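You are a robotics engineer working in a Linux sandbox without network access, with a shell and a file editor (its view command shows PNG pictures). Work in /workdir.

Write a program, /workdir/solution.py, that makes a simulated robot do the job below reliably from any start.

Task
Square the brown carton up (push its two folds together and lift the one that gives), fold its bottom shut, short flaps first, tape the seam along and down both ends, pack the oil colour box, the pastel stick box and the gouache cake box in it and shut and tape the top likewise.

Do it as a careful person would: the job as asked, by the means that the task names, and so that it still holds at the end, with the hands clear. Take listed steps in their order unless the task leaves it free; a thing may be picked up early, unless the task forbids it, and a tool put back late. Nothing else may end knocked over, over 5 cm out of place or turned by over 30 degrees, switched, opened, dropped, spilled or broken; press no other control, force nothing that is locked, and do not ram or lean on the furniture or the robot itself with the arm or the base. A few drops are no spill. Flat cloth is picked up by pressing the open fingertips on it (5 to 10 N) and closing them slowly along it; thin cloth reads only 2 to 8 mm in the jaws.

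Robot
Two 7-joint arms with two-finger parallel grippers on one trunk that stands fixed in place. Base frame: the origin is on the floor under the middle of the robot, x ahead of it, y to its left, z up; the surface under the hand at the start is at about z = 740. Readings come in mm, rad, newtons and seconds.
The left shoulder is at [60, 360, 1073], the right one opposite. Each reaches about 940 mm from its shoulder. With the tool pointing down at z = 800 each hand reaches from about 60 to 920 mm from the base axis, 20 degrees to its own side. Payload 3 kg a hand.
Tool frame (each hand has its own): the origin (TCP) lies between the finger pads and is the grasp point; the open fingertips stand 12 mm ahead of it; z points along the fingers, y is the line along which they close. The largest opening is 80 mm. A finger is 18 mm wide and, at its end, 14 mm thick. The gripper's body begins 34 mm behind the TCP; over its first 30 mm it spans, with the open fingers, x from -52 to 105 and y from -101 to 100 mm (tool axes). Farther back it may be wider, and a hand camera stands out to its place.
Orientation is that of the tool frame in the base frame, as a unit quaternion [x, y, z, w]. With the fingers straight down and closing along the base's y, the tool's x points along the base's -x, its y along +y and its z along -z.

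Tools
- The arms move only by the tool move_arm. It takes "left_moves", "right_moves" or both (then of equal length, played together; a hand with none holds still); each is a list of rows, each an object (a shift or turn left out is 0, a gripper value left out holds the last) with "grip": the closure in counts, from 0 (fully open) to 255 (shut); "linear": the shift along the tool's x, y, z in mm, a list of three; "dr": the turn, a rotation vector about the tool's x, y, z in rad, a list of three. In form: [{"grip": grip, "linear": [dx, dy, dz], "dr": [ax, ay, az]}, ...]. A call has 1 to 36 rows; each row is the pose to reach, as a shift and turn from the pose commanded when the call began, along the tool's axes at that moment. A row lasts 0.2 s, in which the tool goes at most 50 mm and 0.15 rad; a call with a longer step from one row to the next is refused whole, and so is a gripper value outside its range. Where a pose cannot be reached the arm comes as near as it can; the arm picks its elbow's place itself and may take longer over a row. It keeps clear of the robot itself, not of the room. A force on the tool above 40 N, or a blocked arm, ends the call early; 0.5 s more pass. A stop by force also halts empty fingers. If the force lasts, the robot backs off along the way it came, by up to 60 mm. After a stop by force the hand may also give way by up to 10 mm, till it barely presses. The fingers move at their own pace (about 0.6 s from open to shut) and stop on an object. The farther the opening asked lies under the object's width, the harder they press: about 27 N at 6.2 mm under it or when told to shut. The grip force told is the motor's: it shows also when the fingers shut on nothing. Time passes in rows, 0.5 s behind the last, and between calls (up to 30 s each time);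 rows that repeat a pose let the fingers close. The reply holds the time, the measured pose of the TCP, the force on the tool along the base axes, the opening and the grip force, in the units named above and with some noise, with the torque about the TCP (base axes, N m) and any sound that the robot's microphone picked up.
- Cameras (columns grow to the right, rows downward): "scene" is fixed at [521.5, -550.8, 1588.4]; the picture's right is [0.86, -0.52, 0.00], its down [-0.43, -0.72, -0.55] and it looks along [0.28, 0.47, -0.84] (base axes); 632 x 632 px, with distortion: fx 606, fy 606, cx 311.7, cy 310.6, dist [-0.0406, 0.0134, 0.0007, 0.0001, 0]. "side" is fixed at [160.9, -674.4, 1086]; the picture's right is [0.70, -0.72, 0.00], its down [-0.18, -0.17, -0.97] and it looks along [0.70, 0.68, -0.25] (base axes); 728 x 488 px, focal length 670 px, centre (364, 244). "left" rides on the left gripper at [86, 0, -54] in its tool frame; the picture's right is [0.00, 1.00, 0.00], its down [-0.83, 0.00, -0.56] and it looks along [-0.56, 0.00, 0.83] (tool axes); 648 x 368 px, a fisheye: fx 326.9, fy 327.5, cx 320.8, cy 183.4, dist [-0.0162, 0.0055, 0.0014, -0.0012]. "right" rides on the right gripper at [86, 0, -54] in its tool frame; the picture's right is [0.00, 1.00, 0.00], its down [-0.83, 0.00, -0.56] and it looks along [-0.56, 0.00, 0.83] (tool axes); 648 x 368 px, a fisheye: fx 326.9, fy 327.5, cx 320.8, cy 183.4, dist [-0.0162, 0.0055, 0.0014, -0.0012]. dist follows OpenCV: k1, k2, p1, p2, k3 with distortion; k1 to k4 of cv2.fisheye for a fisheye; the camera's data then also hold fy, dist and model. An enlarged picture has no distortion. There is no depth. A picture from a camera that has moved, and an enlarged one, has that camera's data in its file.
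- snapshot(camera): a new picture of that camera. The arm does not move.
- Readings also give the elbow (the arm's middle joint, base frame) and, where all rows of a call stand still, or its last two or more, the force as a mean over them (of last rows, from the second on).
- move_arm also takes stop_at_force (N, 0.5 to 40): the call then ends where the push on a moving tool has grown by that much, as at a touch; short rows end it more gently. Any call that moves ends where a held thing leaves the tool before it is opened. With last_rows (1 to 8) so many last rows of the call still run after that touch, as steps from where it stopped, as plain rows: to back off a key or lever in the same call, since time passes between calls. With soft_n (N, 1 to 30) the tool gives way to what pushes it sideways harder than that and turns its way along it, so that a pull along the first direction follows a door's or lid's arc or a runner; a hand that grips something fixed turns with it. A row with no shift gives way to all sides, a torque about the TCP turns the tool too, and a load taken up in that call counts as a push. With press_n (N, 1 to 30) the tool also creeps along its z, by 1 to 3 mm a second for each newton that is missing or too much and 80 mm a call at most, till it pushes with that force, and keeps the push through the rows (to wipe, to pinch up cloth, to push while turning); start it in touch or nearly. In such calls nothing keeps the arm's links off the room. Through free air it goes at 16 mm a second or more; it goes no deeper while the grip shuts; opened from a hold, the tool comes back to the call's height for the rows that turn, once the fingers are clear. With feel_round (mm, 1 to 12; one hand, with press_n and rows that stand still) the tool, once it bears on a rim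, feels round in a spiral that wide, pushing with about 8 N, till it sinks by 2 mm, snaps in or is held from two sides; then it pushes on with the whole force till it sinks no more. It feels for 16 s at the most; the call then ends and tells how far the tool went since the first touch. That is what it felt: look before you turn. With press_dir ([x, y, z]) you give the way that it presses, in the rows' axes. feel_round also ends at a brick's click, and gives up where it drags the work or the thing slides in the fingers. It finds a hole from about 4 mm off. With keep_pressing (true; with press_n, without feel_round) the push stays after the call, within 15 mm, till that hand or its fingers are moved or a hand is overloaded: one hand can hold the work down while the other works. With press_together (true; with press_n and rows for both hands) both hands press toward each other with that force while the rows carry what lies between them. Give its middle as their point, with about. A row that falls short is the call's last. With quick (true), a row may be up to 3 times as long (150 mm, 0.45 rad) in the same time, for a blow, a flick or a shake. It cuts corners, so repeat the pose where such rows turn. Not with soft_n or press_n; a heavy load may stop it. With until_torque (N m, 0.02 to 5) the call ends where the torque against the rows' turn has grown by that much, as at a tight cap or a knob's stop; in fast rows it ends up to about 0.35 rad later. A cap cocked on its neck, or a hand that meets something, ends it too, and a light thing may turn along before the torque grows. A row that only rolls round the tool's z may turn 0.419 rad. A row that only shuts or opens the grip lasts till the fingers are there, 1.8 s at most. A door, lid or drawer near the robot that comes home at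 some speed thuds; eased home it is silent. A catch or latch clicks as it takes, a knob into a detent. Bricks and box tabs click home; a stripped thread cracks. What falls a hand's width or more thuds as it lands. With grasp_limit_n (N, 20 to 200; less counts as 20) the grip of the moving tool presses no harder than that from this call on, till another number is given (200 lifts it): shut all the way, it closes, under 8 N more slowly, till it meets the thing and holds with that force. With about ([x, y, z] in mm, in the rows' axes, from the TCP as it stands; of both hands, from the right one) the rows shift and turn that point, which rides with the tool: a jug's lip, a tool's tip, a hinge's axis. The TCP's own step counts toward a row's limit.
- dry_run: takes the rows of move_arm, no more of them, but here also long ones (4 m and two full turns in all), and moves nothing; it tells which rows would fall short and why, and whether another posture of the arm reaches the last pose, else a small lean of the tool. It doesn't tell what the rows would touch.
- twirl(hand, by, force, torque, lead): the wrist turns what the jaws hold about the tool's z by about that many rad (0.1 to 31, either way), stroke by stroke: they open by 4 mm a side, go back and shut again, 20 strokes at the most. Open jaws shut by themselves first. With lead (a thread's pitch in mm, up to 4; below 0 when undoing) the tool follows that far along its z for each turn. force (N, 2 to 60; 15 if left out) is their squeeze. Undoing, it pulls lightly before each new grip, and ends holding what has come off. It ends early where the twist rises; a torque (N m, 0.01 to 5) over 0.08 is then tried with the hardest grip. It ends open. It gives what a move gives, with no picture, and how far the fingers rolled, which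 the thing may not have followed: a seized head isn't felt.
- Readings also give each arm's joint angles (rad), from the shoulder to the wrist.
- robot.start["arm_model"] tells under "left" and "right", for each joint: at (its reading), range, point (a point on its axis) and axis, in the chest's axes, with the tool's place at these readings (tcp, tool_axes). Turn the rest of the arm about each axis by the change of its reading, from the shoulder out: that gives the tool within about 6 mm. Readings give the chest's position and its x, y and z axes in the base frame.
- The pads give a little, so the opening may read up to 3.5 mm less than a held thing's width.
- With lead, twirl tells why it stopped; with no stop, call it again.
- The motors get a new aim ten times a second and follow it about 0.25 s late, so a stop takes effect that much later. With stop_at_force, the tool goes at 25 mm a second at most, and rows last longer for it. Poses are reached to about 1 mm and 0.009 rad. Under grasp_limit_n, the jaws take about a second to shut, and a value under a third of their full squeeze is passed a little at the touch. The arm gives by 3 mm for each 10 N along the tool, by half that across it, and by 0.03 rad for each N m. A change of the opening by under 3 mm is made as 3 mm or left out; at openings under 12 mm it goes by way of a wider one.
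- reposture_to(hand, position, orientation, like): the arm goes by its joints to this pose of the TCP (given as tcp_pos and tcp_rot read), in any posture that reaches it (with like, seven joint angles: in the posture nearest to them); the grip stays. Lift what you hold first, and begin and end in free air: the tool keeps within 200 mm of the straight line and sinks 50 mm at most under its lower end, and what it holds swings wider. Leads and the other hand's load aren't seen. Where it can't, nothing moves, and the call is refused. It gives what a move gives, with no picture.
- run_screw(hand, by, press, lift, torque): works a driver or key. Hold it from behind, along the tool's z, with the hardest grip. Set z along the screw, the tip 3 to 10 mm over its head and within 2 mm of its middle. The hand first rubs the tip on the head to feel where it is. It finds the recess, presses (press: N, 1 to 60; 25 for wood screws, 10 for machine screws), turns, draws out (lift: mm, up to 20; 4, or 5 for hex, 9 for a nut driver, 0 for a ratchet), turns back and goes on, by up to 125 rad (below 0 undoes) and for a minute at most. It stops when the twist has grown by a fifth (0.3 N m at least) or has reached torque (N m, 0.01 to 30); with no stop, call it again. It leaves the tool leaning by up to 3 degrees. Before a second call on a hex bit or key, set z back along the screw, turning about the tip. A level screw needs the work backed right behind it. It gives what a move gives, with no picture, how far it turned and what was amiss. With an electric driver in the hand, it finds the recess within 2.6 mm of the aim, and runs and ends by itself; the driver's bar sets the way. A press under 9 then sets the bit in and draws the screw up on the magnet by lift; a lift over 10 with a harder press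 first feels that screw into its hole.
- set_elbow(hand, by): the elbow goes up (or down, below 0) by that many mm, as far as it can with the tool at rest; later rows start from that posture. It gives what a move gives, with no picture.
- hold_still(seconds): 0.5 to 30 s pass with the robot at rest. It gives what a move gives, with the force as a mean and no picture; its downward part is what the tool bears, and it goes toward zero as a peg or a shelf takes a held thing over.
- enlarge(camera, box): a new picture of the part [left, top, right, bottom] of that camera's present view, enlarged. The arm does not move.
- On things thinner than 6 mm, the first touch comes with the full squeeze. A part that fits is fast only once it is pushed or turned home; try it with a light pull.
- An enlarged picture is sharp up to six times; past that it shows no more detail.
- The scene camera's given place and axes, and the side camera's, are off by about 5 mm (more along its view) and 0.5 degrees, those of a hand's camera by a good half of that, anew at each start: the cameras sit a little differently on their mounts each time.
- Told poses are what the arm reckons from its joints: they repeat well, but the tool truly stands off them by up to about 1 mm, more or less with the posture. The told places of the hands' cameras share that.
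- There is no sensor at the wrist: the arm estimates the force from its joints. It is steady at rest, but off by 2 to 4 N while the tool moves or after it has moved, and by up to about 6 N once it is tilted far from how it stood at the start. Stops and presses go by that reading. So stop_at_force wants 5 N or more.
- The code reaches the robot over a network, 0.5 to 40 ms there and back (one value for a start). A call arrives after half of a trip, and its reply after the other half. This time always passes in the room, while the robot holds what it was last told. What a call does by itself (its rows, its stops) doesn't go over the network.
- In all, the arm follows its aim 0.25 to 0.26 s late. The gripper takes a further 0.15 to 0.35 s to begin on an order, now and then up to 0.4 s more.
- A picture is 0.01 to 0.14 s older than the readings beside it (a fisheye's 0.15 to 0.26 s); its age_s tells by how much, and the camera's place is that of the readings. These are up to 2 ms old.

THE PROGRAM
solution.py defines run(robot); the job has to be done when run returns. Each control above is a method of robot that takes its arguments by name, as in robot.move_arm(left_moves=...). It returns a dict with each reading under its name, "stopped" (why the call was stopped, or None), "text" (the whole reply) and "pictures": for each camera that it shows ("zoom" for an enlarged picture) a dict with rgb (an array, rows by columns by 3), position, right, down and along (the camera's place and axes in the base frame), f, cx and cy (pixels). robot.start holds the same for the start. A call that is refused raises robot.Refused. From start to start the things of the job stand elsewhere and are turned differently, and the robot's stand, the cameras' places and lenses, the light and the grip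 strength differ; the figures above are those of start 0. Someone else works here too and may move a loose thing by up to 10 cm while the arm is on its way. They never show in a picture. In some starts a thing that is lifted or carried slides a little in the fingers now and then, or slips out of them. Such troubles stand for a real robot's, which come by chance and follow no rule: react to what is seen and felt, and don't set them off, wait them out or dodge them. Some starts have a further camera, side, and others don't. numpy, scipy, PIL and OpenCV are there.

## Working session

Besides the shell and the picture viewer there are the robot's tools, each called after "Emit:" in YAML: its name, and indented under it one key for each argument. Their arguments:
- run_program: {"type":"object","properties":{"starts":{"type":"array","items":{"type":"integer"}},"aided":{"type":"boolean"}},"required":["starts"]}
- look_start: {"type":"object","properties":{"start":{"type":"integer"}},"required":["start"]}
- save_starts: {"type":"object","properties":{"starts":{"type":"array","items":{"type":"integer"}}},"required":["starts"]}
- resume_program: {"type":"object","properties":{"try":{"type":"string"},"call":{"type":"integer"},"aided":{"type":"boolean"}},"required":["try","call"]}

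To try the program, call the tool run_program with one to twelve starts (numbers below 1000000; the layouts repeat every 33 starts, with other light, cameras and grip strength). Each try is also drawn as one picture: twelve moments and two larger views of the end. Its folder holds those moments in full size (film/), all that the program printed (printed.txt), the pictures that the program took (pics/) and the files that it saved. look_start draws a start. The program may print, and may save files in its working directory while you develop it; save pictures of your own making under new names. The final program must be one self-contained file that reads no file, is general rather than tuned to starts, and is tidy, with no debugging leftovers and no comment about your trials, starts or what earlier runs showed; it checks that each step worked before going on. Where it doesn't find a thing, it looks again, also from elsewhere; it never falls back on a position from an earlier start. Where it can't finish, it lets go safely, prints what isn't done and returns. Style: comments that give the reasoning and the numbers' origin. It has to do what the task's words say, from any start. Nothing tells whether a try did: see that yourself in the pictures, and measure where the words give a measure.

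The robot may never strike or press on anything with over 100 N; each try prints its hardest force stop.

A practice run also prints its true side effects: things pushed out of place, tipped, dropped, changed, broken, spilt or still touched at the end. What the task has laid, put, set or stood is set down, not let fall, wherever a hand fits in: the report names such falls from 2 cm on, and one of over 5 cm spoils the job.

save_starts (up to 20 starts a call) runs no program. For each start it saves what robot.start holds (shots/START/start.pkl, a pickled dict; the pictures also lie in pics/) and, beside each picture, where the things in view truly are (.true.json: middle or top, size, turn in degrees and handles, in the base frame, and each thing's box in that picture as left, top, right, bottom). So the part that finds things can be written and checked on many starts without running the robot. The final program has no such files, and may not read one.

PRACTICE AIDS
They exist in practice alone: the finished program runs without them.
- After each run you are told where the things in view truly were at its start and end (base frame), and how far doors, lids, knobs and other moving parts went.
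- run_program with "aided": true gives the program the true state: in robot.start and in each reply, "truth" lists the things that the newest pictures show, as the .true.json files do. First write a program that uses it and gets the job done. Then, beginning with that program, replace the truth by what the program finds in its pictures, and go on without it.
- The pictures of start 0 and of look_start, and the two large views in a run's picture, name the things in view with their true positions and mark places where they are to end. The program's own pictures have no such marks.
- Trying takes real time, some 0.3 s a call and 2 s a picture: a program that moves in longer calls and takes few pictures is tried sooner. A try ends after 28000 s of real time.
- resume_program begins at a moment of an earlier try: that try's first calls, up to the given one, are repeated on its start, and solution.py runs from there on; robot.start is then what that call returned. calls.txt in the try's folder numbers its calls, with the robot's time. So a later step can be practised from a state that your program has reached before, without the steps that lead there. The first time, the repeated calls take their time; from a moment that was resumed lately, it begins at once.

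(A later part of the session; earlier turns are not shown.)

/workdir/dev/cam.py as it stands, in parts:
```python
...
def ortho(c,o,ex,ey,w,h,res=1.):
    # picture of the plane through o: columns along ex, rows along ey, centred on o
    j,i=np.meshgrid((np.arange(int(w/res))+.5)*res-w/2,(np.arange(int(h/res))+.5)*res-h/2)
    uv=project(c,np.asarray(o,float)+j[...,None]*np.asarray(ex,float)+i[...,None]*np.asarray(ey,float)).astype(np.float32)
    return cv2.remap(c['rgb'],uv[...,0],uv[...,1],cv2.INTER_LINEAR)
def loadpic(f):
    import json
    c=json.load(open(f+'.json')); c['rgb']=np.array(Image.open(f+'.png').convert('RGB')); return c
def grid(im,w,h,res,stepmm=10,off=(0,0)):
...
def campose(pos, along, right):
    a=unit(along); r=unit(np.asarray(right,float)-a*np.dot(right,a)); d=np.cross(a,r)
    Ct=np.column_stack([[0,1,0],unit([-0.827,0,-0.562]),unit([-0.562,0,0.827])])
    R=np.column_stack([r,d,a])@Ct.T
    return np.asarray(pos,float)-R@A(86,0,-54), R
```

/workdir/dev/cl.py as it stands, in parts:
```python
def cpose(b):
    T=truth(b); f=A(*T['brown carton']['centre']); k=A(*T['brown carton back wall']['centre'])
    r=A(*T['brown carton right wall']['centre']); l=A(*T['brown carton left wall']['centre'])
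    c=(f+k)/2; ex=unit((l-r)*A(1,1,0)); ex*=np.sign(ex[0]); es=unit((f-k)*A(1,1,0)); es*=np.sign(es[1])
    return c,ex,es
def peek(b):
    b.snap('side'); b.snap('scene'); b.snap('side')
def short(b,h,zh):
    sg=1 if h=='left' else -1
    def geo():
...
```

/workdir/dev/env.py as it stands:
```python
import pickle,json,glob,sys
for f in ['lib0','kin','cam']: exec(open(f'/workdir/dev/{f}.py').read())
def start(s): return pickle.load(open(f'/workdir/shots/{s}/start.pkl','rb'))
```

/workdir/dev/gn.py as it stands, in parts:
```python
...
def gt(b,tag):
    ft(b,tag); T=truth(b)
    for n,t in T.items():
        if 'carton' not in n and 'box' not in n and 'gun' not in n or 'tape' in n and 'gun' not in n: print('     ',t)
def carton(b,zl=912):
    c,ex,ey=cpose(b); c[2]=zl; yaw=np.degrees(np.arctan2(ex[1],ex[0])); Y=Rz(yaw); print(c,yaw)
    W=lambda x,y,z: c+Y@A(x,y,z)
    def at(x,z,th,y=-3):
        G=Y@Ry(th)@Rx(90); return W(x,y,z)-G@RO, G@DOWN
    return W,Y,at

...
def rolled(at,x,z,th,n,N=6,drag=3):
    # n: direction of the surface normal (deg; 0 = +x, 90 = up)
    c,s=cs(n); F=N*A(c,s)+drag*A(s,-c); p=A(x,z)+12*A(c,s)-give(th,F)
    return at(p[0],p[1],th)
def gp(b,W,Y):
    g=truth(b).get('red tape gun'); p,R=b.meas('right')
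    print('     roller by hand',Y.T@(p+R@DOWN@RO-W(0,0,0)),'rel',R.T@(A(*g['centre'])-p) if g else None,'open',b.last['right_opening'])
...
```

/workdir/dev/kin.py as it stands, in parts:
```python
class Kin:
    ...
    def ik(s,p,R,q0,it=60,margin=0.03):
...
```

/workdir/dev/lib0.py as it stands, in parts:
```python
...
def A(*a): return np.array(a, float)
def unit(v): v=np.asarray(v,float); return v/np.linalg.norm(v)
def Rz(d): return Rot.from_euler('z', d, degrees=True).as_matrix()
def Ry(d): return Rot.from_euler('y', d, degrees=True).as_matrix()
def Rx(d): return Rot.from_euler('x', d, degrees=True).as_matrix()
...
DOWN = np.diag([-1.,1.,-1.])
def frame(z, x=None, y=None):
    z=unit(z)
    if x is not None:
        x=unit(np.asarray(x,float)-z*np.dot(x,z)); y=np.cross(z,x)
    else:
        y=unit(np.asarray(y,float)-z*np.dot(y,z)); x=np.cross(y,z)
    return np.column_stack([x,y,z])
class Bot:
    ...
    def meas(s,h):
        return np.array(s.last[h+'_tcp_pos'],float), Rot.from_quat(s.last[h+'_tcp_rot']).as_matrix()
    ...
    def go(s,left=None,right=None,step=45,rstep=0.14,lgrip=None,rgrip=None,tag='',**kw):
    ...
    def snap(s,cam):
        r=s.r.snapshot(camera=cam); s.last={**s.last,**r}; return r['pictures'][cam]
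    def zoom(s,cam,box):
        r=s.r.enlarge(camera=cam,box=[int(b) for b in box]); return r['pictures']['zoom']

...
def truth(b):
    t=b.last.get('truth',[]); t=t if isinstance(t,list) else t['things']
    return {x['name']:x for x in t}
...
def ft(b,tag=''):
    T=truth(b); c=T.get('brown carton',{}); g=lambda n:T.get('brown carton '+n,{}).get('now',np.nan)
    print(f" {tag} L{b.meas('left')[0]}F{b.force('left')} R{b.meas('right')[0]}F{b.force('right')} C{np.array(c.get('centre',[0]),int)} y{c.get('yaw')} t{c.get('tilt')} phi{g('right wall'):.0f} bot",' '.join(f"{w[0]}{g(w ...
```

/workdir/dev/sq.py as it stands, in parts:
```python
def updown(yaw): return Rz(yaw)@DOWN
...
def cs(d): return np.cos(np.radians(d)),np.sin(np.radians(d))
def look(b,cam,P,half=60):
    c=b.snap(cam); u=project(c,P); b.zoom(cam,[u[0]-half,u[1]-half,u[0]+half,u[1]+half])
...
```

View /workdir/tmp/a.png

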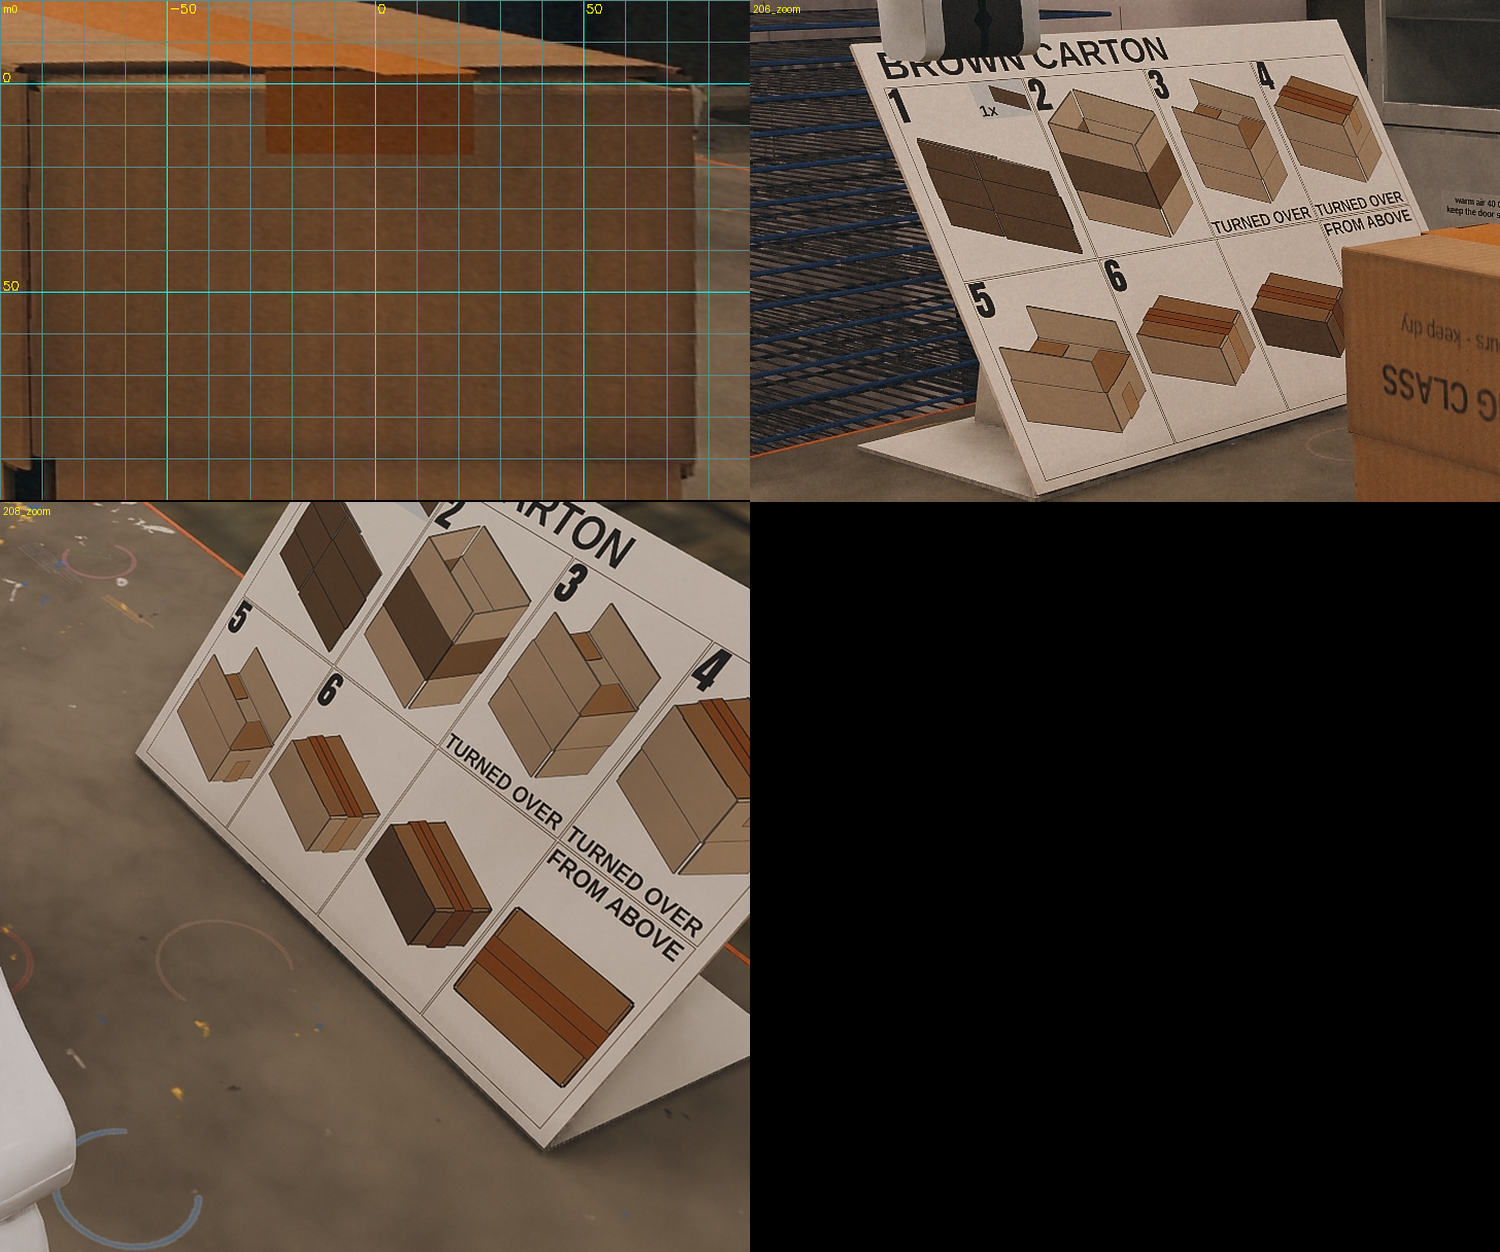

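```bash
cd /workdir; cat > dev/e1.py <<'EOF'
def run(robot):
    b=Bot(robot); b.snap('scene'); b.snap('side')
    W,Y,at=carton(b)
    b.go(right=[rolled(at,-113.4,1.8,35,n,9) for n in (90,120,150,180)],step=4,tag=None); gt(b,'round'); gp(b,W,Y)
    for z in (-20,-40,-60,-80):
        b.go(right=[rolled(at,-112,z,35,180,9)],step=8,tag=None); gt(b,'down'); gp(b,W,Y)
    look(b,'side',W(-110,0,-30),70)
    for th in (39,42,45,48,51,54):
        b.go(right=[rolled(at,-112,-80,th,180,7,0)],step=8,rstep=0.04,tag=None); gt(b,f'th{th}'); gp(b,W,Y)
        if 'snap' in b.last['text']: break
    b.go(right=[at(-170,-70,45),at(-170,60,30)],step=20,tag=None); gt(b,'away')
    look(b,'side',W(-110,0,-30),70)
EOF
dev/mk.sh dev/lib0.py dev/kin.py dev/cam.py dev/sq.py dev/cl.py dev/gn.py dev/e1.py
```

```text
(no output)
```

Emit:
resume_program:
  try: "033_start23"
  call: 137
  aided: true

```text
start 23: the program ran to its end; ended at 198 s after 18 calls; force stops 0; side effects: cp carton front bottom is still touched; cp gun is still touched; picture: runs/036_start23/film.png
truly, at the start (base frame, mm): brown carton middle [675.0, -85.0, 742.0], turned -90.0 degrees; oil colour box middle [626.0, 223.0, 755.0], turned 42.0 degrees; brown carton inside top [633.0, -85.0, 818.0], turned -90.0 degrees; pastel stick box middle [867.0, 157.0, 753.0], turned 64.0 degrees; gouache cake box middle [730.0, 188.0, 751.0], turned -84.0 degrees; brown carton back bottom flap middle [589.0, -235.0, 751.0], turned to 0.0 degrees (shut 90.0, open 0.0); brown carton front bottom flap middle [589.0, -85.0, 742.0], turned to 0.0 degrees (shut 90.0, open 0.0); brown carton back wall middle [675.0, -235.0, 751.0], turned to 178.0 degrees (shut 90.0, open 0.0); brown carton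 right bottom flap middle [593.0, -270.0, 744.0], turned to -0.0 degrees (shut 90.0, open 0.0); brown carton left bottom flap middle [593.0, -50.0, 748.0], turned to 0.0 degrees (shut 90.0, open 0.0); brown carton right wall middle [675.0, -270.0, 744.0], turned to 2.0 degrees (shut 90.0, open 0.0); brown carton left wall middle [675.0, -50.0, 748.0], turned to 2.0 degrees (shut 90.0, open 0.0); brown carton back top flap middle [761.0, -235.0, 751.0], turned to 0.0 degrees (shut 90.0, open 0.0); brown carton front top flap middle [761.0, -85.0, 742.0], turned to 0.0 degrees (shut 90.0, open 0.0); brown carton right top flap middle [757.0, -270.0, 744.0], turned to -0.0 degrees (shut 90.0, open 0.0); brown carton left top flap middle [757.0, -50.0, 748.0], turned to 0.0 degrees (shut 90.0, open 0.0)
truly, at the end (base frame, mm): brown carton middle [656.0, 28.0, 864.0], turned 178.0 degrees; oil colour box middle [800.0, 385.0, 755.0], turned 0.0 degrees; brown carton inside top [654.0, -49.0, 906.0], turned 178.0 degrees; pastel stick box middle [867.0, 157.0, 753.0], turned 64.0 degrees; gouache cake box middle [817.0, 289.0, 751.0], turned 0.0 degrees; brown carton front bottom flap middle [655.0, -10.0, 912.0], turned to 90.3 degrees (shut 90.0, open 0.0); red tape gun middle [369.0, -8.0, 1086.0], turned -9.0 degrees; brown carton right bottom flap middle [577.0, -48.0, 908.0], turned to 90.0 degrees (shut 90.0, open 0.0); brown carton back bottom flap middle [646.0, -87.0, 912.0], turned to 90.3 degrees (shut 90.0, open 0.0); brown carton left bottom flap middle [724.0, -50.0, 908.0], turned to 90.0 degrees (shut 90.0, open 0.0); brown carton right wall middle [539.0, -45.0, 864.0], turned to 87.5 degrees (shut 90.0, open 0.0); brown carton back wall middle [645.0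, -125.0, 864.0], turned to 92.5 degrees (shut 90.0, open 0.0); brown carton left wall middle [762.0, -53.0, 864.0], turned to 87.5 degrees (shut 90.0, open 0.0); brown carton front top flap middle [656.0, 28.0, 778.0], turned to -0.2 degrees (shut 90.0, open 0.0); brown carton right top flap middle [539.0, -45.0, 782.0], turned to 0.1 degrees (shut 90.0, open 0.0); brown carton left top flap middle [762.0, -53.0, 782.0], turned to 0.1 degrees (shut 90.0, open 0.0)
truly, parts that move: brown carton back bottom flap turns from 90 (shut) to 0 (open) degrees: 0 at the start, 0 to 90.3 on the way, 90.3 at the end; brown carton front bottom flap turns from 90 (shut) to 0 (open) degrees: 0 at the start, 0 to 90.3 on the way, 90.3 at the end; brown carton back wall turns from 90 (shut) to 0 (open) degrees: 178 at the start, 92.5 to 178 on the way, 92.5 at the end; brown carton right bottom flap turns from 90 (shut) to 0 (open) degrees: -0 at the start, -0 to 90 on the way, 90 at the end; brown carton left bottom flap turns from 90 (shut) to 0 (open) degrees: 0 at the start, 0 to 90 on the way, 90 at the end; brown carton right wall turns from 90 (shut) to 0 (open) degrees: 2 at the start, 2 to 87.5 on the way, 87.5 at the end; brown carton left wall turns from 90 (shut) to 0 (open) degrees: 2 at the start, 2 to 87.5 on the way, 87.5 at the end; brown carton back top flap turns from 90 (shut) to 0 (open) degrees: 0 at the start, 0 to 1.7 on the way, 0.8 at the end
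l [-54.3  17.9   4.1] open 22.0
 down L[642.    7.7 929. ]F[ 3.1  0.9 12.1] R[ 374.2  -13.1 1033.1]F[-2.8 -0.2  0.8] C[648  26 864] y172.0 t90 phi87 bot r90 l90 b90 f90 top 0 0 nan 1  heard: rip
     roller by hand [-123.9   -2.2  -22. ] rel [-54.   17.6   4. ] open 22.0
 down L[642.    7.7 929. ]F[ 2.6  0.9 12.6] R[ 374.5  -12.6 1012.8]F[-2.2 -0.2  0.7] C[648  26 864] y172.0 t90 phi88 bot r90 l90 b90 f90 top 0 0 nan 1  heard: rip
     roller by hand [-123.7   -1.7  -42.3] rel [-54.3  18.2   4.6] open 22.0
 down L[642.    7.7 929. ]F[ 2.8  0.9 12.3] R[375.  -13.1 993. ]F[-3.  -0.3  1.8] C[648  26 864] y172.0 t90 phi88 bot r90 l90 b90 f90 top 0 0 nan 1 
     roller by hand [-123.2   -2.   -62.2] rel [-54.   17.8   4. ] open 22.0
 down L[642.    7.7 929. ]F[ 2.4  1.4 13. ] R[374.5 -13.4 973.5]F[-3.5  0.7  2.2] C[648  26 864] y172.0 t90 phi88 bot r90 l90 b90 f90 top 0 0 nan 1 
     roller by hand [-123.2   -2.4  -81.2] rel [-54.8  17.5   4.4] open 22.0
 th39 L[642.    7.7 929. ]F[ 2.8  1.1 12.4] R[384.7 -15.1 984. ]F[-3.9 -0.2 -1. ] C[648  26 864] y172.0 t90 phi88 bot r90 l90 b90 f90 top 0 0 nan 1 
     roller by hand [-123.3   -2.9  -80. ] rel [-54.8  18.    4.1] open 22.0
 th42 L[642.2   7.7 929. ]F[ 3.1  1.1 12.6] R[393.3 -15.9 990.3]F[-4.6  0.2 -1.9] C[648  26 864] y172.0 t90 phi88 bot r90 l90 b90 f90 top 0 0 nan 1 
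     roller by hand [-122.1   -2.1  -79.6] rel [-54.2  17.7   4.5] open 22.0
 th45 L[643.3   8.6 929.1]F[ 6.4  0.8 11.4] R[400.3 -16.8 996.7]F[-7.4  0.6  1.1] C[649  26 864] y174.0 t90 phi88 bot r90 l90 b90 f90 top 0 0 nan 1 
     roller by hand [-123.3   -2.8  -79.1] rel [-55.   17.4   4.6] open 22.0
 th48 L[643.7   8.9 929.3]F[ 7.3  1.1 10.8] R[ 408.3  -17.7 1003.1]F[-11.2   0.6   3.4] C[651  27 864] y174.0 t90 phi88 bot r90 l90 b90 f90 top 0 0 nan 1 
     roller by hand [-124.5   -1.   -78.5] rel [-54.4  17.3   4.5] open 22.0
 th51 L[643.8   9.1 929.3]F[ 7.7  1.  10.6] R[ 416.7  -19.  1008.8]F[-13.2  -0.1   6.2] C[654  28 864] y175.0 t90 phi88 bot r90 l90 b90 f90 top 0 0 nan 1 
     roller by hand [-125.2   -0.2  -78. ] rel [-54.7  17.4   4.4] open 22.0
 th54 L[643.7   9.1 929.3]F[ 6.   1.6 11.8] R[ 427.1  -20.9 1013.1]F[-9.8  0.9  6.2] C[657  28 864] y178.0 t90 phi88 bot r90 l90 b90 f90 top 0 0 nan 0 
     roller by hand [-122.9   -0.6  -77.7] rel [-53.6  17.3   4.1] open 22.0
 away L[642.4   8.7 929.2]F[ 2.3  2.3 12.4] R[ 313.3   -3.9 1098.4]F[ 2.1  0.6 -2.4] C[656  28 864] y178.0 t90 phi88 bot r90 l90 b90 f90 top 0 0 nan -0  heard: snap
```

```bash
cd /workdir; cat > dev/tail.py <<'EOF'
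exec(open('/workdir/dev/env.py').read())
d=sorted(glob.glob('/workdir/runs/*'))[-1]
fs_=sorted(glob.glob(d+'/pics/*zoom.png'))[-int(sys.argv[1]):]
Y=Rz(-8); C=A(633.5,-48,912); out=[]
for f in fs_:
    c=loadpic(f[:-4])
    out.append(grid(ortho(c,C+Y@A(-113.4,0,-40),-Y[:,1],A(0,0,-1),180,120,0.33),180,120,0.33,10,(0,40)))
Image.fromarray(np.hstack(out)).save('/workdir/tmp/a.png')
EOF
python3 dev/tail.py 2
```

```text
(no output)
```

View /workdir/tmp/a.png

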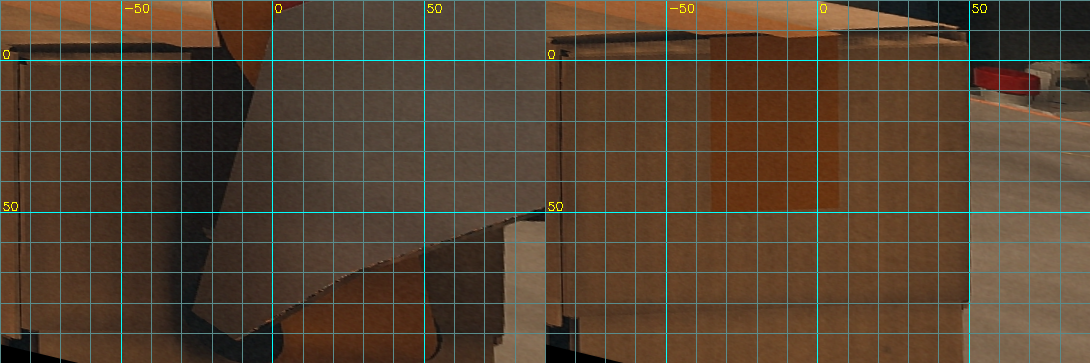

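```bash
cd /workdir
cat > dev/e1.py <<'EOF'
def run(robot):
    b=Bot(robot); b.snap('scene'); b.snap('side')
    W,Y,at=carton(b)
    P=A(520,-250,1020)
    b.go(right=[(P,DOWN)],left=[(A(520,250,1100),Rx(-45)@DOWN),campose(P+A(0,420,90),(0,-1,0),(-1,0,0))],tag='v')
    b.zoom('left',[200,60,440,300]); print(b.meas('right'))
    b.go(right=[(P,updown(90))],tag='v')
    b.zoom('left',[200,60,440,300]); print(b.meas('right'))
    for h,sg in (('left',1),('right',-1)):
        K=Kin(robot.start,h)
        for nm,R in (('down',frame(Y@A(0,-sg,0),x=(0,0,-1))),('back',frame(Y@A(0,-sg,0),x=Y@A(-1,0,0))),('up',frame(Y@A(0,-sg,0),x=(0,0,1)))):
            q,e=K.ik(W(0,sg*90,-30),R,b.q(h) if nm=='down' else q); print(h,nm,np.round(q,2).tolist(),e)
        print(K.lo.tolist(),K.hi.tolist())
EOF
dev/mk.sh dev/lib0.py dev/kin.py dev/cam.py dev/sq.py dev/cl.py dev/gn.py dev/e1.py
```

```text
(no output)
```

Emit:
resume_program:
  try: "035_start23"
  call: 161
  aided: true

```text
start 23: the program crashed; ended at 211 s after 2 calls; force stops 0; side effects: none; picture: runs/037_start23/film.png
truly, at the start (base frame, mm): brown carton middle [675.0, -85.0, 742.0], turned -90.0 degrees; oil colour box middle [626.0, 223.0, 755.0], turned 42.0 degrees; brown carton inside top [633.0, -85.0, 818.0], turned -90.0 degrees; pastel stick box middle [867.0, 157.0, 753.0], turned 64.0 degrees; gouache cake box middle [730.0, 188.0, 751.0], turned -84.0 degrees; brown carton back bottom flap middle [589.0, -235.0, 751.0], turned to 0.0 degrees (shut 90.0, open 0.0); brown carton front bottom flap middle [589.0, -85.0, 742.0], turned to 0.0 degrees (shut 90.0, open 0.0); brown carton back wall middle [675.0, -235.0, 751.0], turned to 178.0 degrees (shut 90.0, open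 0.0); brown carton right bottom flap middle [593.0, -270.0, 744.0], turned to -0.0 degrees (shut 90.0, open 0.0); brown carton left bottom flap middle [593.0, -50.0, 748.0], turned to 0.0 degrees (shut 90.0, open 0.0); brown carton right wall middle [675.0, -270.0, 744.0], turned to 2.0 degrees (shut 90.0, open 0.0); brown carton left wall middle [675.0, -50.0, 748.0], turned to 2.0 degrees (shut 90.0, open 0.0); brown carton back top flap middle [761.0, -235.0, 751.0], turned to 0.0 degrees (shut 90.0, open 0.0); brown carton front top flap middle [761.0, -85.0, 742.0], turned to 0.0 degrees (shut 90.0, open 0.0); brown carton right top flap middle [757.0, -270.0, 744.0], turned to -0.0 degrees (shut 90.0, open 0.0); brown carton left top flap middle [757.0, -50.0, 748.0], turned to 0.0 degrees (shut 90.0, open 0.0)
truly, at the end (base frame, mm): brown carton middle [647.0, 30.0, 864.0], turned 172.0 degrees; oil colour box middle [800.0, 385.0, 755.0], turned 0.0 degrees; brown carton inside top [636.0, -46.0, 906.0], turned 172.0 degrees; pastel stick box middle [867.0, 157.0, 753.0], turned 64.0 degrees; gouache cake box middle [817.0, 289.0, 751.0], turned 0.0 degrees; red tape gun middle [704.0, -466.0, 769.0], turned 10.0 degrees; brown carton back wall middle [620.0, -122.0, 864.0], turned to 92.5 degrees (shut 90.0, open 0.0); brown carton back bottom flap middle [625.0, -84.0, 912.0], turned to 90.3 degrees (shut 90.0, open 0.0); brown carton right bottom flap middle [560.0, -38.0, 908.0], turned to 90.0 degrees (shut 90.0, open 0.0); brown carton back top flap middle [620.0, -121.0, 778.0], turned to 0.7 degrees (shut 90.0, open 0.0)
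truly, parts that move: brown carton back bottom flap turns from 90 (shut) to 0 (open) degrees: 0 at the start, 0 to 90.3 on the way, 90.3 at the end; brown carton front bottom flap turns from 90 (shut) to 0 (open) degrees: 0 at the start, 0 to 90.3 on the way, 90.3 at the end; brown carton back wall turns from 90 (shut) to 0 (open) degrees: 178 at the start, 92.5 to 178 on the way, 92.5 at the end; brown carton right bottom flap turns from 90 (shut) to 0 (open) degrees: -0 at the start, -0 to 90 on the way, 90 at the end; brown carton left bottom flap turns from 90 (shut) to 0 (open) degrees: 0 at the start, 0 to 90 on the way, 90 at the end; brown carton right wall turns from 90 (shut) to 0 (open) degrees: 2 at the start, 2 to 87.5 on the way, 87.5 at the end; brown carton left wall turns from 90 (shut) to 0 (open) degrees: 2 at the start, 2 to 87.5 on the way, 87.5 at the end; brown carton back top flap turns from 90 (shut) to 0 (open) degrees: 0 at the start, 0 to 0.7 on the way, 0.7 at the end
cmd restored
Traceback (most recent call last):
  File "solution.py", line 306, in run
    W,Y,at=carton(b)
           ~~~~~~^^^
  File "solution.py", line 282, in carton
    c,ex,ey=cpose(b); c[2]=zl; yaw=np.degrees(np.arctan2(ex[1],ex[0])); Y=Rz(yaw); print(c,yaw)
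            ~~~~~^^^
  File "solution.py", line 220, in cpose
    r=A(*T['brown carton right wall']['centre']); l=A(*T['brown carton left wall']['centre'])
         ~^^^^^^^^^^^^^^^^^^^^^^^^^^^
KeyError: 'brown carton right wall'
```

```bash
cd /workdir; python3 - <<'EOF'
s=open('dev/cl.py').read()
a=s.index('def cpose'); e=s.index('def peek')
s=s[:a]+'''def cpose(b):
    T=truth(b); f=A(*T['brown carton']['centre']); k=A(*T['brown carton back wall']['centre'])
    c=(f+k)/2; es=unit((f-k)*A(1,1,0)); es*=np.sign(es[1])
    if 'brown carton right wall' in T and 'brown carton left wall' in T:
        r=A(*T['brown carton right wall']['centre']); l=A(*T['brown carton left wall']['centre']); ex=unit((l-r)*A(1,1,0))
    else: ex=Rz(T['brown carton']['yaw'])[:,0]
    ex=ex*np.sign(ex[0])
    return c,ex,es
'''+s[e:]
open('dev/cl.py','w').write(s)
EOF
dev/mk.sh dev/lib0.py dev/kin.py dev/cam.py dev/sq.py dev/cl.py dev/gn.py dev/e1.py
```

```text
(no output)
```

Emit:
resume_program:
  try: "035_start23"
  call: 161
  aided: true

```text
start 23: the program ran to its end; ended at 219 s after 6 calls; force stops 0; side effects: none; picture: runs/038_start23/film.png
truly, at the start (base frame, mm): brown carton middle [675.0, -85.0, 742.0], turned -90.0 degrees; oil colour box middle [626.0, 223.0, 755.0], turned 42.0 degrees; brown carton inside top [633.0, -85.0, 818.0], turned -90.0 degrees; pastel stick box middle [867.0, 157.0, 753.0], turned 64.0 degrees; gouache cake box middle [730.0, 188.0, 751.0], turned -84.0 degrees; brown carton back bottom flap middle [589.0, -235.0, 751.0], turned to 0.0 degrees (shut 90.0, open 0.0); brown carton front bottom flap middle [589.0, -85.0, 742.0], turned to 0.0 degrees (shut 90.0, open 0.0); brown carton back wall middle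 [675.0, -235.0, 751.0], turned to 178.0 degrees (shut 90.0, open 0.0); brown carton right bottom flap middle [593.0, -270.0, 744.0], turned to -0.0 degrees (shut 90.0, open 0.0); brown carton left bottom flap middle [593.0, -50.0, 748.0], turned to 0.0 degrees (shut 90.0, open 0.0); brown carton right wall middle [675.0, -270.0, 744.0], turned to 2.0 degrees (shut 90.0, open 0.0); brown carton left wall middle [675.0, -50.0, 748.0], turned to 2.0 degrees (shut 90.0, open 0.0); brown carton back top flap middle [761.0, -235.0, 751.0], turned to 0.0 degrees (shut 90.0, open 0.0); brown carton front top flap middle [761.0, -85.0, 742.0], turned to 0.0 degrees (shut 90.0, open 0.0); brown carton right top flap middle [757.0, -270.0, 744.0], turned to -0.0 degrees (shut 90.0, open 0.0); brown carton left top flap middle [757.0, -50.0, 748.0], turned to 0.0 degrees (shut 90.0, open 0.0)
truly, at the end (base frame, mm): brown carton middle [647.0, 30.0, 864.0], turned 172.0 degrees; oil colour box middle [800.0, 385.0, 755.0], turned 0.0 degrees; brown carton inside top [636.0, -46.0, 906.0], turned 172.0 degrees; pastel stick box middle [867.0, 157.0, 753.0], turned 64.0 degrees; gouache cake box middle [817.0, 289.0, 751.0], turned 0.0 degrees; brown carton right bottom flap middle [560.0, -38.0, 908.0], turned to 90.0 degrees (shut 90.0, open 0.0); brown carton front bottom flap middle [642.0, -8.0, 912.0], turned to 90.3 degrees (shut 90.0, open 0.0); brown carton back bottom flap middle [625.0, -84.0, 912.0], turned to 90.3 degrees (shut 90.0, open 0.0); brown carton back wall middle [620.0, -122.0, 864.0], turned to 92.5 degrees (shut 90.0, open 0.0); brown carton right wall middle [522.0, -31.0, 864.0], turned to 87.5 degrees (shut 90.0, open 0.0); brown carton left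 bottom flap middle [706.0, -54.0, 908.0], turned to 90.0 degrees (shut 90.0, open 0.0); brown carton back top flap middle [620.0, -121.0, 778.0], turned to 0.7 degrees (shut 90.0, open 0.0); brown carton right top flap middle [522.0, -31.0, 782.0], turned to 0.1 degrees (shut 90.0, open 0.0); brown carton front top flap middle [646.0, 29.0, 778.0], turned to 1.8 degrees (shut 90.0, open 0.0); brown carton left wall middle [744.0, -61.0, 864.0], turned to 87.5 degrees (shut 90.0, open 0.0); brown carton left top flap middle [744.0, -61.0, 782.0], turned to 0.1 degrees (shut 90.0, open 0.0)
truly, parts that move: brown carton back bottom flap turns from 90 (shut) to 0 (open) degrees: 0 at the start, 0 to 90.3 on the way, 90.3 at the end; brown carton front bottom flap turns from 90 (shut) to 0 (open) degrees: 0 at the start, 0 to 90.3 on the way, 90.3 at the end; brown carton back wall turns from 90 (shut) to 0 (open) degrees: 178 at the start, 92.5 to 178 on the way, 92.5 at the end; brown carton right bottom flap turns from 90 (shut) to 0 (open) degrees: -0 at the start, -0 to 90 on the way, 90 at the end; brown carton left bottom flap turns from 90 (shut) to 0 (open) degrees: 0 at the start, 0 to 90 on the way, 90 at the end; brown carton right wall turns from 90 (shut) to 0 (open) degrees: 2 at the start, 2 to 87.5 on the way, 87.5 at the end; brown carton left wall turns from 90 (shut) to 0 (open) degrees: 2 at the start, 2 to 87.5 on the way, 87.5 at the end; brown carton back top flap turns from 90 (shut) to 0 (open) degrees: 0 at the start, 0 to 0.7 on the way, 0.7 at the end
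cmd restored
[633.5 -46.  912. ] -7.999999999999992
[216.1] v | l p[ 520.2   77.8 1068. ] e[ 0.2  0.8 -1.2] a0.4 F[0.7 8.8 1. ] o2.3 | r p[ 521.1 -249.5 1020.4] e[1.1 0.5 0.4] a0.3 F[-1.8  2.7  2.9] o80.2
(array([ 521.1, -249.5, 1020.4]), array([[-1.,  0., -0.],
       [ 0.,  1.,  0.],
       [ 0., -0., -1.]]))
[219.0] v | r p[ 521.2 -249.2 1020.1] e[1.2 0.8 0.1] a0.2 F[-0.2  1.4  1.4] o80.2
(array([ 521.2, -249.2, 1020.1]), array([[ 0., -1., -0.],
       [-1.,  0., -0.],
       [ 0.,  0., -1.]]))
left down [-0.82, 1.68, 1.3, 1.81, 0.1, 0.72, -1.93] 0.0
left back [-0.7, 1.38, 1.13, 1.78, 0.59, 0.82, -0.65] 0.0
left up [-0.56, 1.16, 0.94, 1.75, 0.92, 0.97, 0.75] 0.0
[-2.86234, -1.72788, -2.86234, 0.10472, -2.86234, -0.57596, -3.64774] [2.86234, 1.72788, 2.86234, 3.03687, 2.86234, 3.12414, 2.07694]
right down [-0.12, 0.66, 0.18, 2.05, 1.67, 1.4, -2.72] 0.0
right back [-0.15, 0.67, 0.21, 2.04, 1.66, 1.39, -1.15] 0.0
right up [-0.17, 0.67, 0.24, 2.04, 1.65, 1.37, 0.42] 0.0
[-2.86234, -1.72788, -2.86234, 0.10472, -2.86234, -0.57596, -3.64774] [2.86234, 1.72788, 2.86234, 3.03687, 2.86234, 3.12414, 2.07694]
```

```bash
cd /workdir; cat > tmp/t.py <<'EOF'
exec(open('/workdir/dev/env.py').read())
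f=sorted(glob.glob('runs/038_start23/pics/*zoom.png'))[-2:]
out=[]
for g,P in zip(f,(A(521.1,-249.5,1020.4),A(521.2,-249.2,1020.1))):
    c=loadpic(g[:-4])
    o=ortho(c,P+A(0,0,100),(-1,0,0),(0,0,-1),280,260,0.35)
    out.append(grid(o,280,260,0.35,10,(0,-100)))
Image.fromarray(np.hstack(out)).save('tmp/a.png')
EOF
python3 tmp/t.py
```

```text
(no output)
```

View /workdir/tmp/a.png

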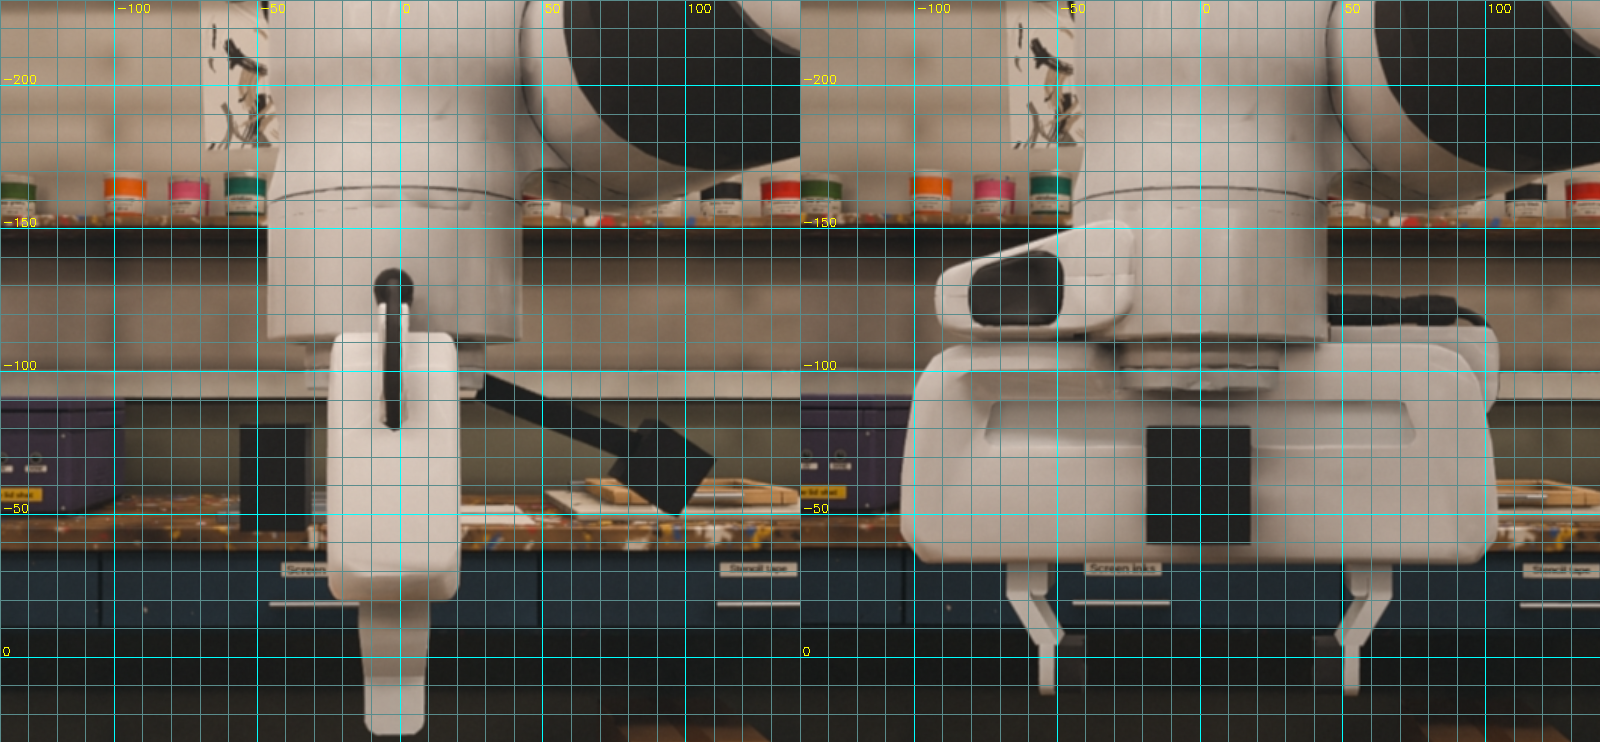

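```bash
cd /workdir
cat > dev/fl.py <<'EOF'
def flip(b,to=None):
    W,Y,at=carton(b); c=W(0,0,0); c[2]=880
    def P(h,roll,tilt,gap,c,Y=Y):
        sg=1 if h=='left' else -1
        R=Y@Ry(roll)@frame((0,-sg,0),x=(0,0,-1))@Ry(tilt)
        d=12.5*cs(tilt)[0]+9*abs(cs(tilt)[1])
        return c+Y@A(0,sg*(78.4+gap+d-12.5*cs(tilt)[0]),0)-12.5*R[:,2],R
    def both(L,tag,**k):
        b.go(left=[P('left',*l) for l in L],right=[P('right',*l) for l in L],tag=None,**k); ft(b,tag)
    U=A(0,0,1)
    print(P('left',0,15,0,c)[1])
    b.go(left=[(c+A(-40,250,150),updown(-90)),P('left',0,15,80,c+60*U)],right=[(c+A(-40,-250,150),updown(90)),P('right',0,15,80,c+60*U)],lgrip=0,rgrip=0,tag='pre')
    both([(0,15,30,c),(0,15,12,c)],'near'); b.snap('side')
    both([(0,15,-3.5,c)],'squeeze',step=4)
    both([(0,0,-3.5,c+65*U)],'lift',step=20)
    both([(90,0,-3.5,c+65*U)],'90'); b.snap('side')
    d=c.copy() if to is None else A(*to,880)
    both([(180,0,-3.5,d+40*U)],'180')
    d[2]=1653.8-880
    both([(180,-35,-3.5,d+40*U),(180,-35,-3.5,d+8*U)],'low',step=25)
    both([(180,-35,-3.5,d-1*U)],'down',step=4); b.snap('side')
    both([(180,-35,30,d+5*U)],'off',step=15)
    return d,Y
def splay(b,d,Y):
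    W=lambda x,y,z: A(d[0],d[1],838)+Y@A(x,y,z)
    def S(h,y,z):
        sg=1 if h=='left' else -1
        R=Y@Rx(-sg*10)@updown(-90*sg); return W(0,sg*y,z)-12.5*R[:,2]-9*R[:,0],R
    def both(L,tag,**k):
        b.go(left=[S('left',*l) for l in L],right=[S('right',*l) for l in L],tag=None,**k); ft(b,tag)
    both([(170,60),(130,110),(62,100)],'over')
    both([(62,55)],'in',step=20)
    both([(75,55),(75+36,50)],'out',step=8); b.snap('side')
    both([(70,55),(70,110),(170,150)],'up'); b.snap('side')
EOF
cat > dev/e1.py <<'EOF'
def run(robot):
    b=Bot(robot); b.snap('scene'); b.snap('side')
    d,Y=flip(b)
    splay(b,d,Y)
    T=truth(b)
    for n,t in T.items(): print(n,t.get('centre'),t.get('pivot'))
    look(b,'side',A(530,-40,790),80)
EOF
dev/mk.sh dev/lib0.py dev/kin.py dev/cam.py dev/sq.py dev/cl.py dev/gn.py dev/fl.py dev/e1.py
```

```text
(no output)
```

Emit:
resume_program:
  try: "035_start23"
  call: 161
  aided: true

```text
start 23: the program ran to its end; ended at 245 s after 22 calls; force stops 1, the hardest at 47 N; side effects: none; picture: runs/039_start23/film.png
truly, at the start (base frame, mm): brown carton middle [675.0, -85.0, 742.0], turned -90.0 degrees; oil colour box middle [626.0, 223.0, 755.0], turned 42.0 degrees; brown carton inside top [633.0, -85.0, 818.0], turned -90.0 degrees; pastel stick box middle [867.0, 157.0, 753.0], turned 64.0 degrees; gouache cake box middle [730.0, 188.0, 751.0], turned -84.0 degrees; brown carton back bottom flap middle [589.0, -235.0, 751.0], turned to 0.0 degrees (shut 90.0, open 0.0); brown carton front bottom flap middle [589.0, -85.0, 742.0], turned to 0.0 degrees (shut 90.0, open 0.0); brown carton back wall middle [675.0, -235.0, 751.0], turned to 178.0 degrees (shut 90.0, open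 0.0); brown carton right bottom flap middle [593.0, -270.0, 744.0], turned to -0.0 degrees (shut 90.0, open 0.0); brown carton left bottom flap middle [593.0, -50.0, 748.0], turned to 0.0 degrees (shut 90.0, open 0.0); brown carton right wall middle [675.0, -270.0, 744.0], turned to 2.0 degrees (shut 90.0, open 0.0); brown carton left wall middle [675.0, -50.0, 748.0], turned to 2.0 degrees (shut 90.0, open 0.0); brown carton back top flap middle [761.0, -235.0, 751.0], turned to 0.0 degrees (shut 90.0, open 0.0); brown carton front top flap middle [761.0, -85.0, 742.0], turned to 0.0 degrees (shut 90.0, open 0.0); brown carton right top flap middle [757.0, -270.0, 744.0], turned to -0.0 degrees (shut 90.0, open 0.0); brown carton left top flap middle [757.0, -50.0, 748.0], turned to 0.0 degrees (shut 90.0, open 0.0)
truly, at the end (base frame, mm): brown carton middle [642.0, 32.0, 790.0], turned -8.0 degrees; oil colour box middle [800.0, 385.0, 755.0], turned 0.0 degrees; pastel stick box middle [867.0, 157.0, 753.0], turned 64.0 degrees; gouache cake box middle [817.0, 289.0, 751.0], turned 0.0 degrees; brown carton front top flap middle [643.0, 40.0, 875.0], turned to -12.4 degrees (shut 90.0, open 0.0); brown carton back top flap middle [626.0, -129.0, 875.0], turned to -12.2 degrees (shut 90.0, open 0.0); brown carton back wall middle [627.0, -121.0, 790.0], turned to 92.6 degrees (shut 90.0, open 0.0); brown carton left top flap middle [524.0, -29.0, 872.0], turned to 0.1 degrees (shut 90.0, open 0.0); brown carton right top flap middle [745.0, -60.0, 872.0], turned to 0.1 degrees (shut 90.0, open 0.0); brown carton front bottom flap middle [637.0, -6.0, 742.0], turned to 90.2 degrees (shut 90.0, open 0.0); brown carton left wall middle [524.0, -29.0, 790.0],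 turned to 87.4 degrees (shut 90.0, open 0.0); brown carton back bottom flap middle [633.0, -83.0, 742.0], turned to 90.2 degrees (shut 90.0, open 0.0); brown carton right wall middle [745.0, -60.0, 790.0], turned to 87.4 degrees (shut 90.0, open 0.0); brown carton left bottom flap middle [562.0, -33.0, 746.0], turned to 89.9 degrees (shut 90.0, open 0.0); brown carton right bottom flap middle [707.0, -56.0, 746.0], turned to 89.9 degrees (shut 90.0, open 0.0); red tape gun middle [704.0, -466.0, 769.0], turned 10.0 degrees
truly, parts that move: brown carton back bottom flap turns from 90 (shut) to 0 (open) degrees: 0 at the start, 0 to 90.3 on the way, 90.2 at the end; brown carton front bottom flap turns from 90 (shut) to 0 (open) degrees: 0 at the start, 0 to 90.3 on the way, 90.2 at the end; brown carton back wall turns from 90 (shut) to 0 (open) degrees: 178 at the start, 92.5 to 178 on the way, 92.6 at the end; brown carton right bottom flap turns from 90 (shut) to 0 (open) degrees: -0 at the start, -0 to 90 on the way, 89.9 at the end; brown carton left bottom flap turns from 90 (shut) to 0 (open) degrees: 0 at the start, 0 to 90 on the way, 89.9 at the end; brown carton right wall turns from 90 (shut) to 0 (open) degrees: 2 at the start, 2 to 87.5 on the way, 87.4 at the end; brown carton left wall turns from 90 (shut) to 0 (open) degrees: 2 at the start, 2 to 87.5 on the way, 87.4 at the end; brown carton back top flap turns from 90 (shut) to 0 (open) degrees: 0 at the start, -32.9 to 1.4 on the way, -12.2 at the end
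0 0 1 1 
 180 L[647.2  44.6 919.1]F[ 3.4 11.5  1.2] R[ 621.7 -135.4  919.7]F[-1.3 -6.6  2.5] C[642  31 934] y-8.0 t89 phi87 bot r90 l90 b90 f90 top 0 0 1 1 
 low L[647.6  46.6 837. ]F[0.8 3.9 3.7] R[ 622.6 -138.6  835.9]F[ 0.1 -2.8  9.2] C[643  30 790] y-8.0 t90 phi87 bot r90 l90 b90 f90 top 0 0 1 1 stopped in row 6 (right hand): the force on the tool passed its limit  stops so far: 1, the hardest at 47 N
 down L[647.2  48.  778.2]F[1.3 9.4 2.4] R[ 620.2 -137.4  778.9]F[ 0.9 -6.7  4.4] C[643  31 790] y-8.0 t90 phi87 bot r90 l90 b90 f90 top 0 0 1 1  stops so far: 1, the hardest at 47 N
 off L[650.7  78.  785. ]F[1.2 3.9 0.9] R[ 615.7 -168.1  786.2]F[ 1.7 -0.5  2.6] C[643  31 790] y-8.0 t90 phi87 bot r90 l90 b90 f90 top 0 0 1 1  stops so far: 1, the hardest at 47 N
 over L[641.2   9.1 950.4]F[ 1.5 -0.7 -0.2] R[625.7 -99.1 951.1]F[-1.5  2.4  1.8] C[643  31 790] y-8.0 t90 phi87 bot r90 l90 b90 f90 top 0 0 1 1  stops so far: 1, the hardest at 47 N
 in L[641.3   9.8 905.6]F[0.7 0.2 0.2] R[625.9 -99.1 907. ]F[1.4 3.3 2.6] C[643  31 790] y-8.0 t90 phi87 bot r90 l90 b90 f90 top 0 0 1 1  stops so far: 1, the hardest at 47 N
 out L[648.1  56.5 902.7]F[-0.3 -5.4  3.3] R[ 618.8 -145.8  904.1]F[1.6 6.8 5.1] C[642  32 790] y-8.0 t90 phi87 bot r90 l90 b90 f90 top 0 0 -33 -33  stops so far: 1, the hardest at 47 N
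 up L[ 655.3  116.2 1000.8]F[0.1 0.7 1. ] R[ 609.9 -205.9 1001.3]F[1.6 1.  4.2] C[642  32 790] y-8.0 t90 phi87 bot r90 l90 b90 f90 top 0 0 -12 -12  stops so far: 1, the hardest at 47 N
brown carton [642.0, 32.0, 790.0] None
oil colour box [800.0, 385.0, 755.0] None
pastel stick box [867.0, 157.0, 753.0] None
gouache cake box [817.0, 289.0, 751.0] None
brown carton front top flap [643.0, 40.0, 875.0] [642.0, 32.0, 838.0]
brown carton back top flap [626.0, -129.0, 875.0] [627.0, -121.0, 838.0]
brown carton back wall [627.0, -121.0, 790.0] [737.0, -134.0, 790.0]
brown carton left top flap [524.0, -29.0, 872.0] [524.0, -29.0, 834.0]
brown carton right top flap [745.0, -60.0, 872.0] [745.0, -60.0, 834.0]
brown carton front bottom flap [637.0, -6.0, 742.0] [642.0, 32.0, 742.0]
brown carton left wall [524.0, -29.0, 790.0] [519.0, -104.0, 790.0]
brown carton back bottom flap [633.0, -83.0, 742.0] [627.0, -121.0, 742.0]
brown carton right wall [745.0, -60.0, 790.0] [751.0, 15.0, 790.0]
brown carton left bottom flap [562.0, -33.0, 746.0] [524.0, -29.0, 746.0]
brown carton right bottom flap [707.0, -56.0, 746.0] [745.0, -60.0, 746.0]
red tape gun [704.0, -466.0, 769.0] None
```

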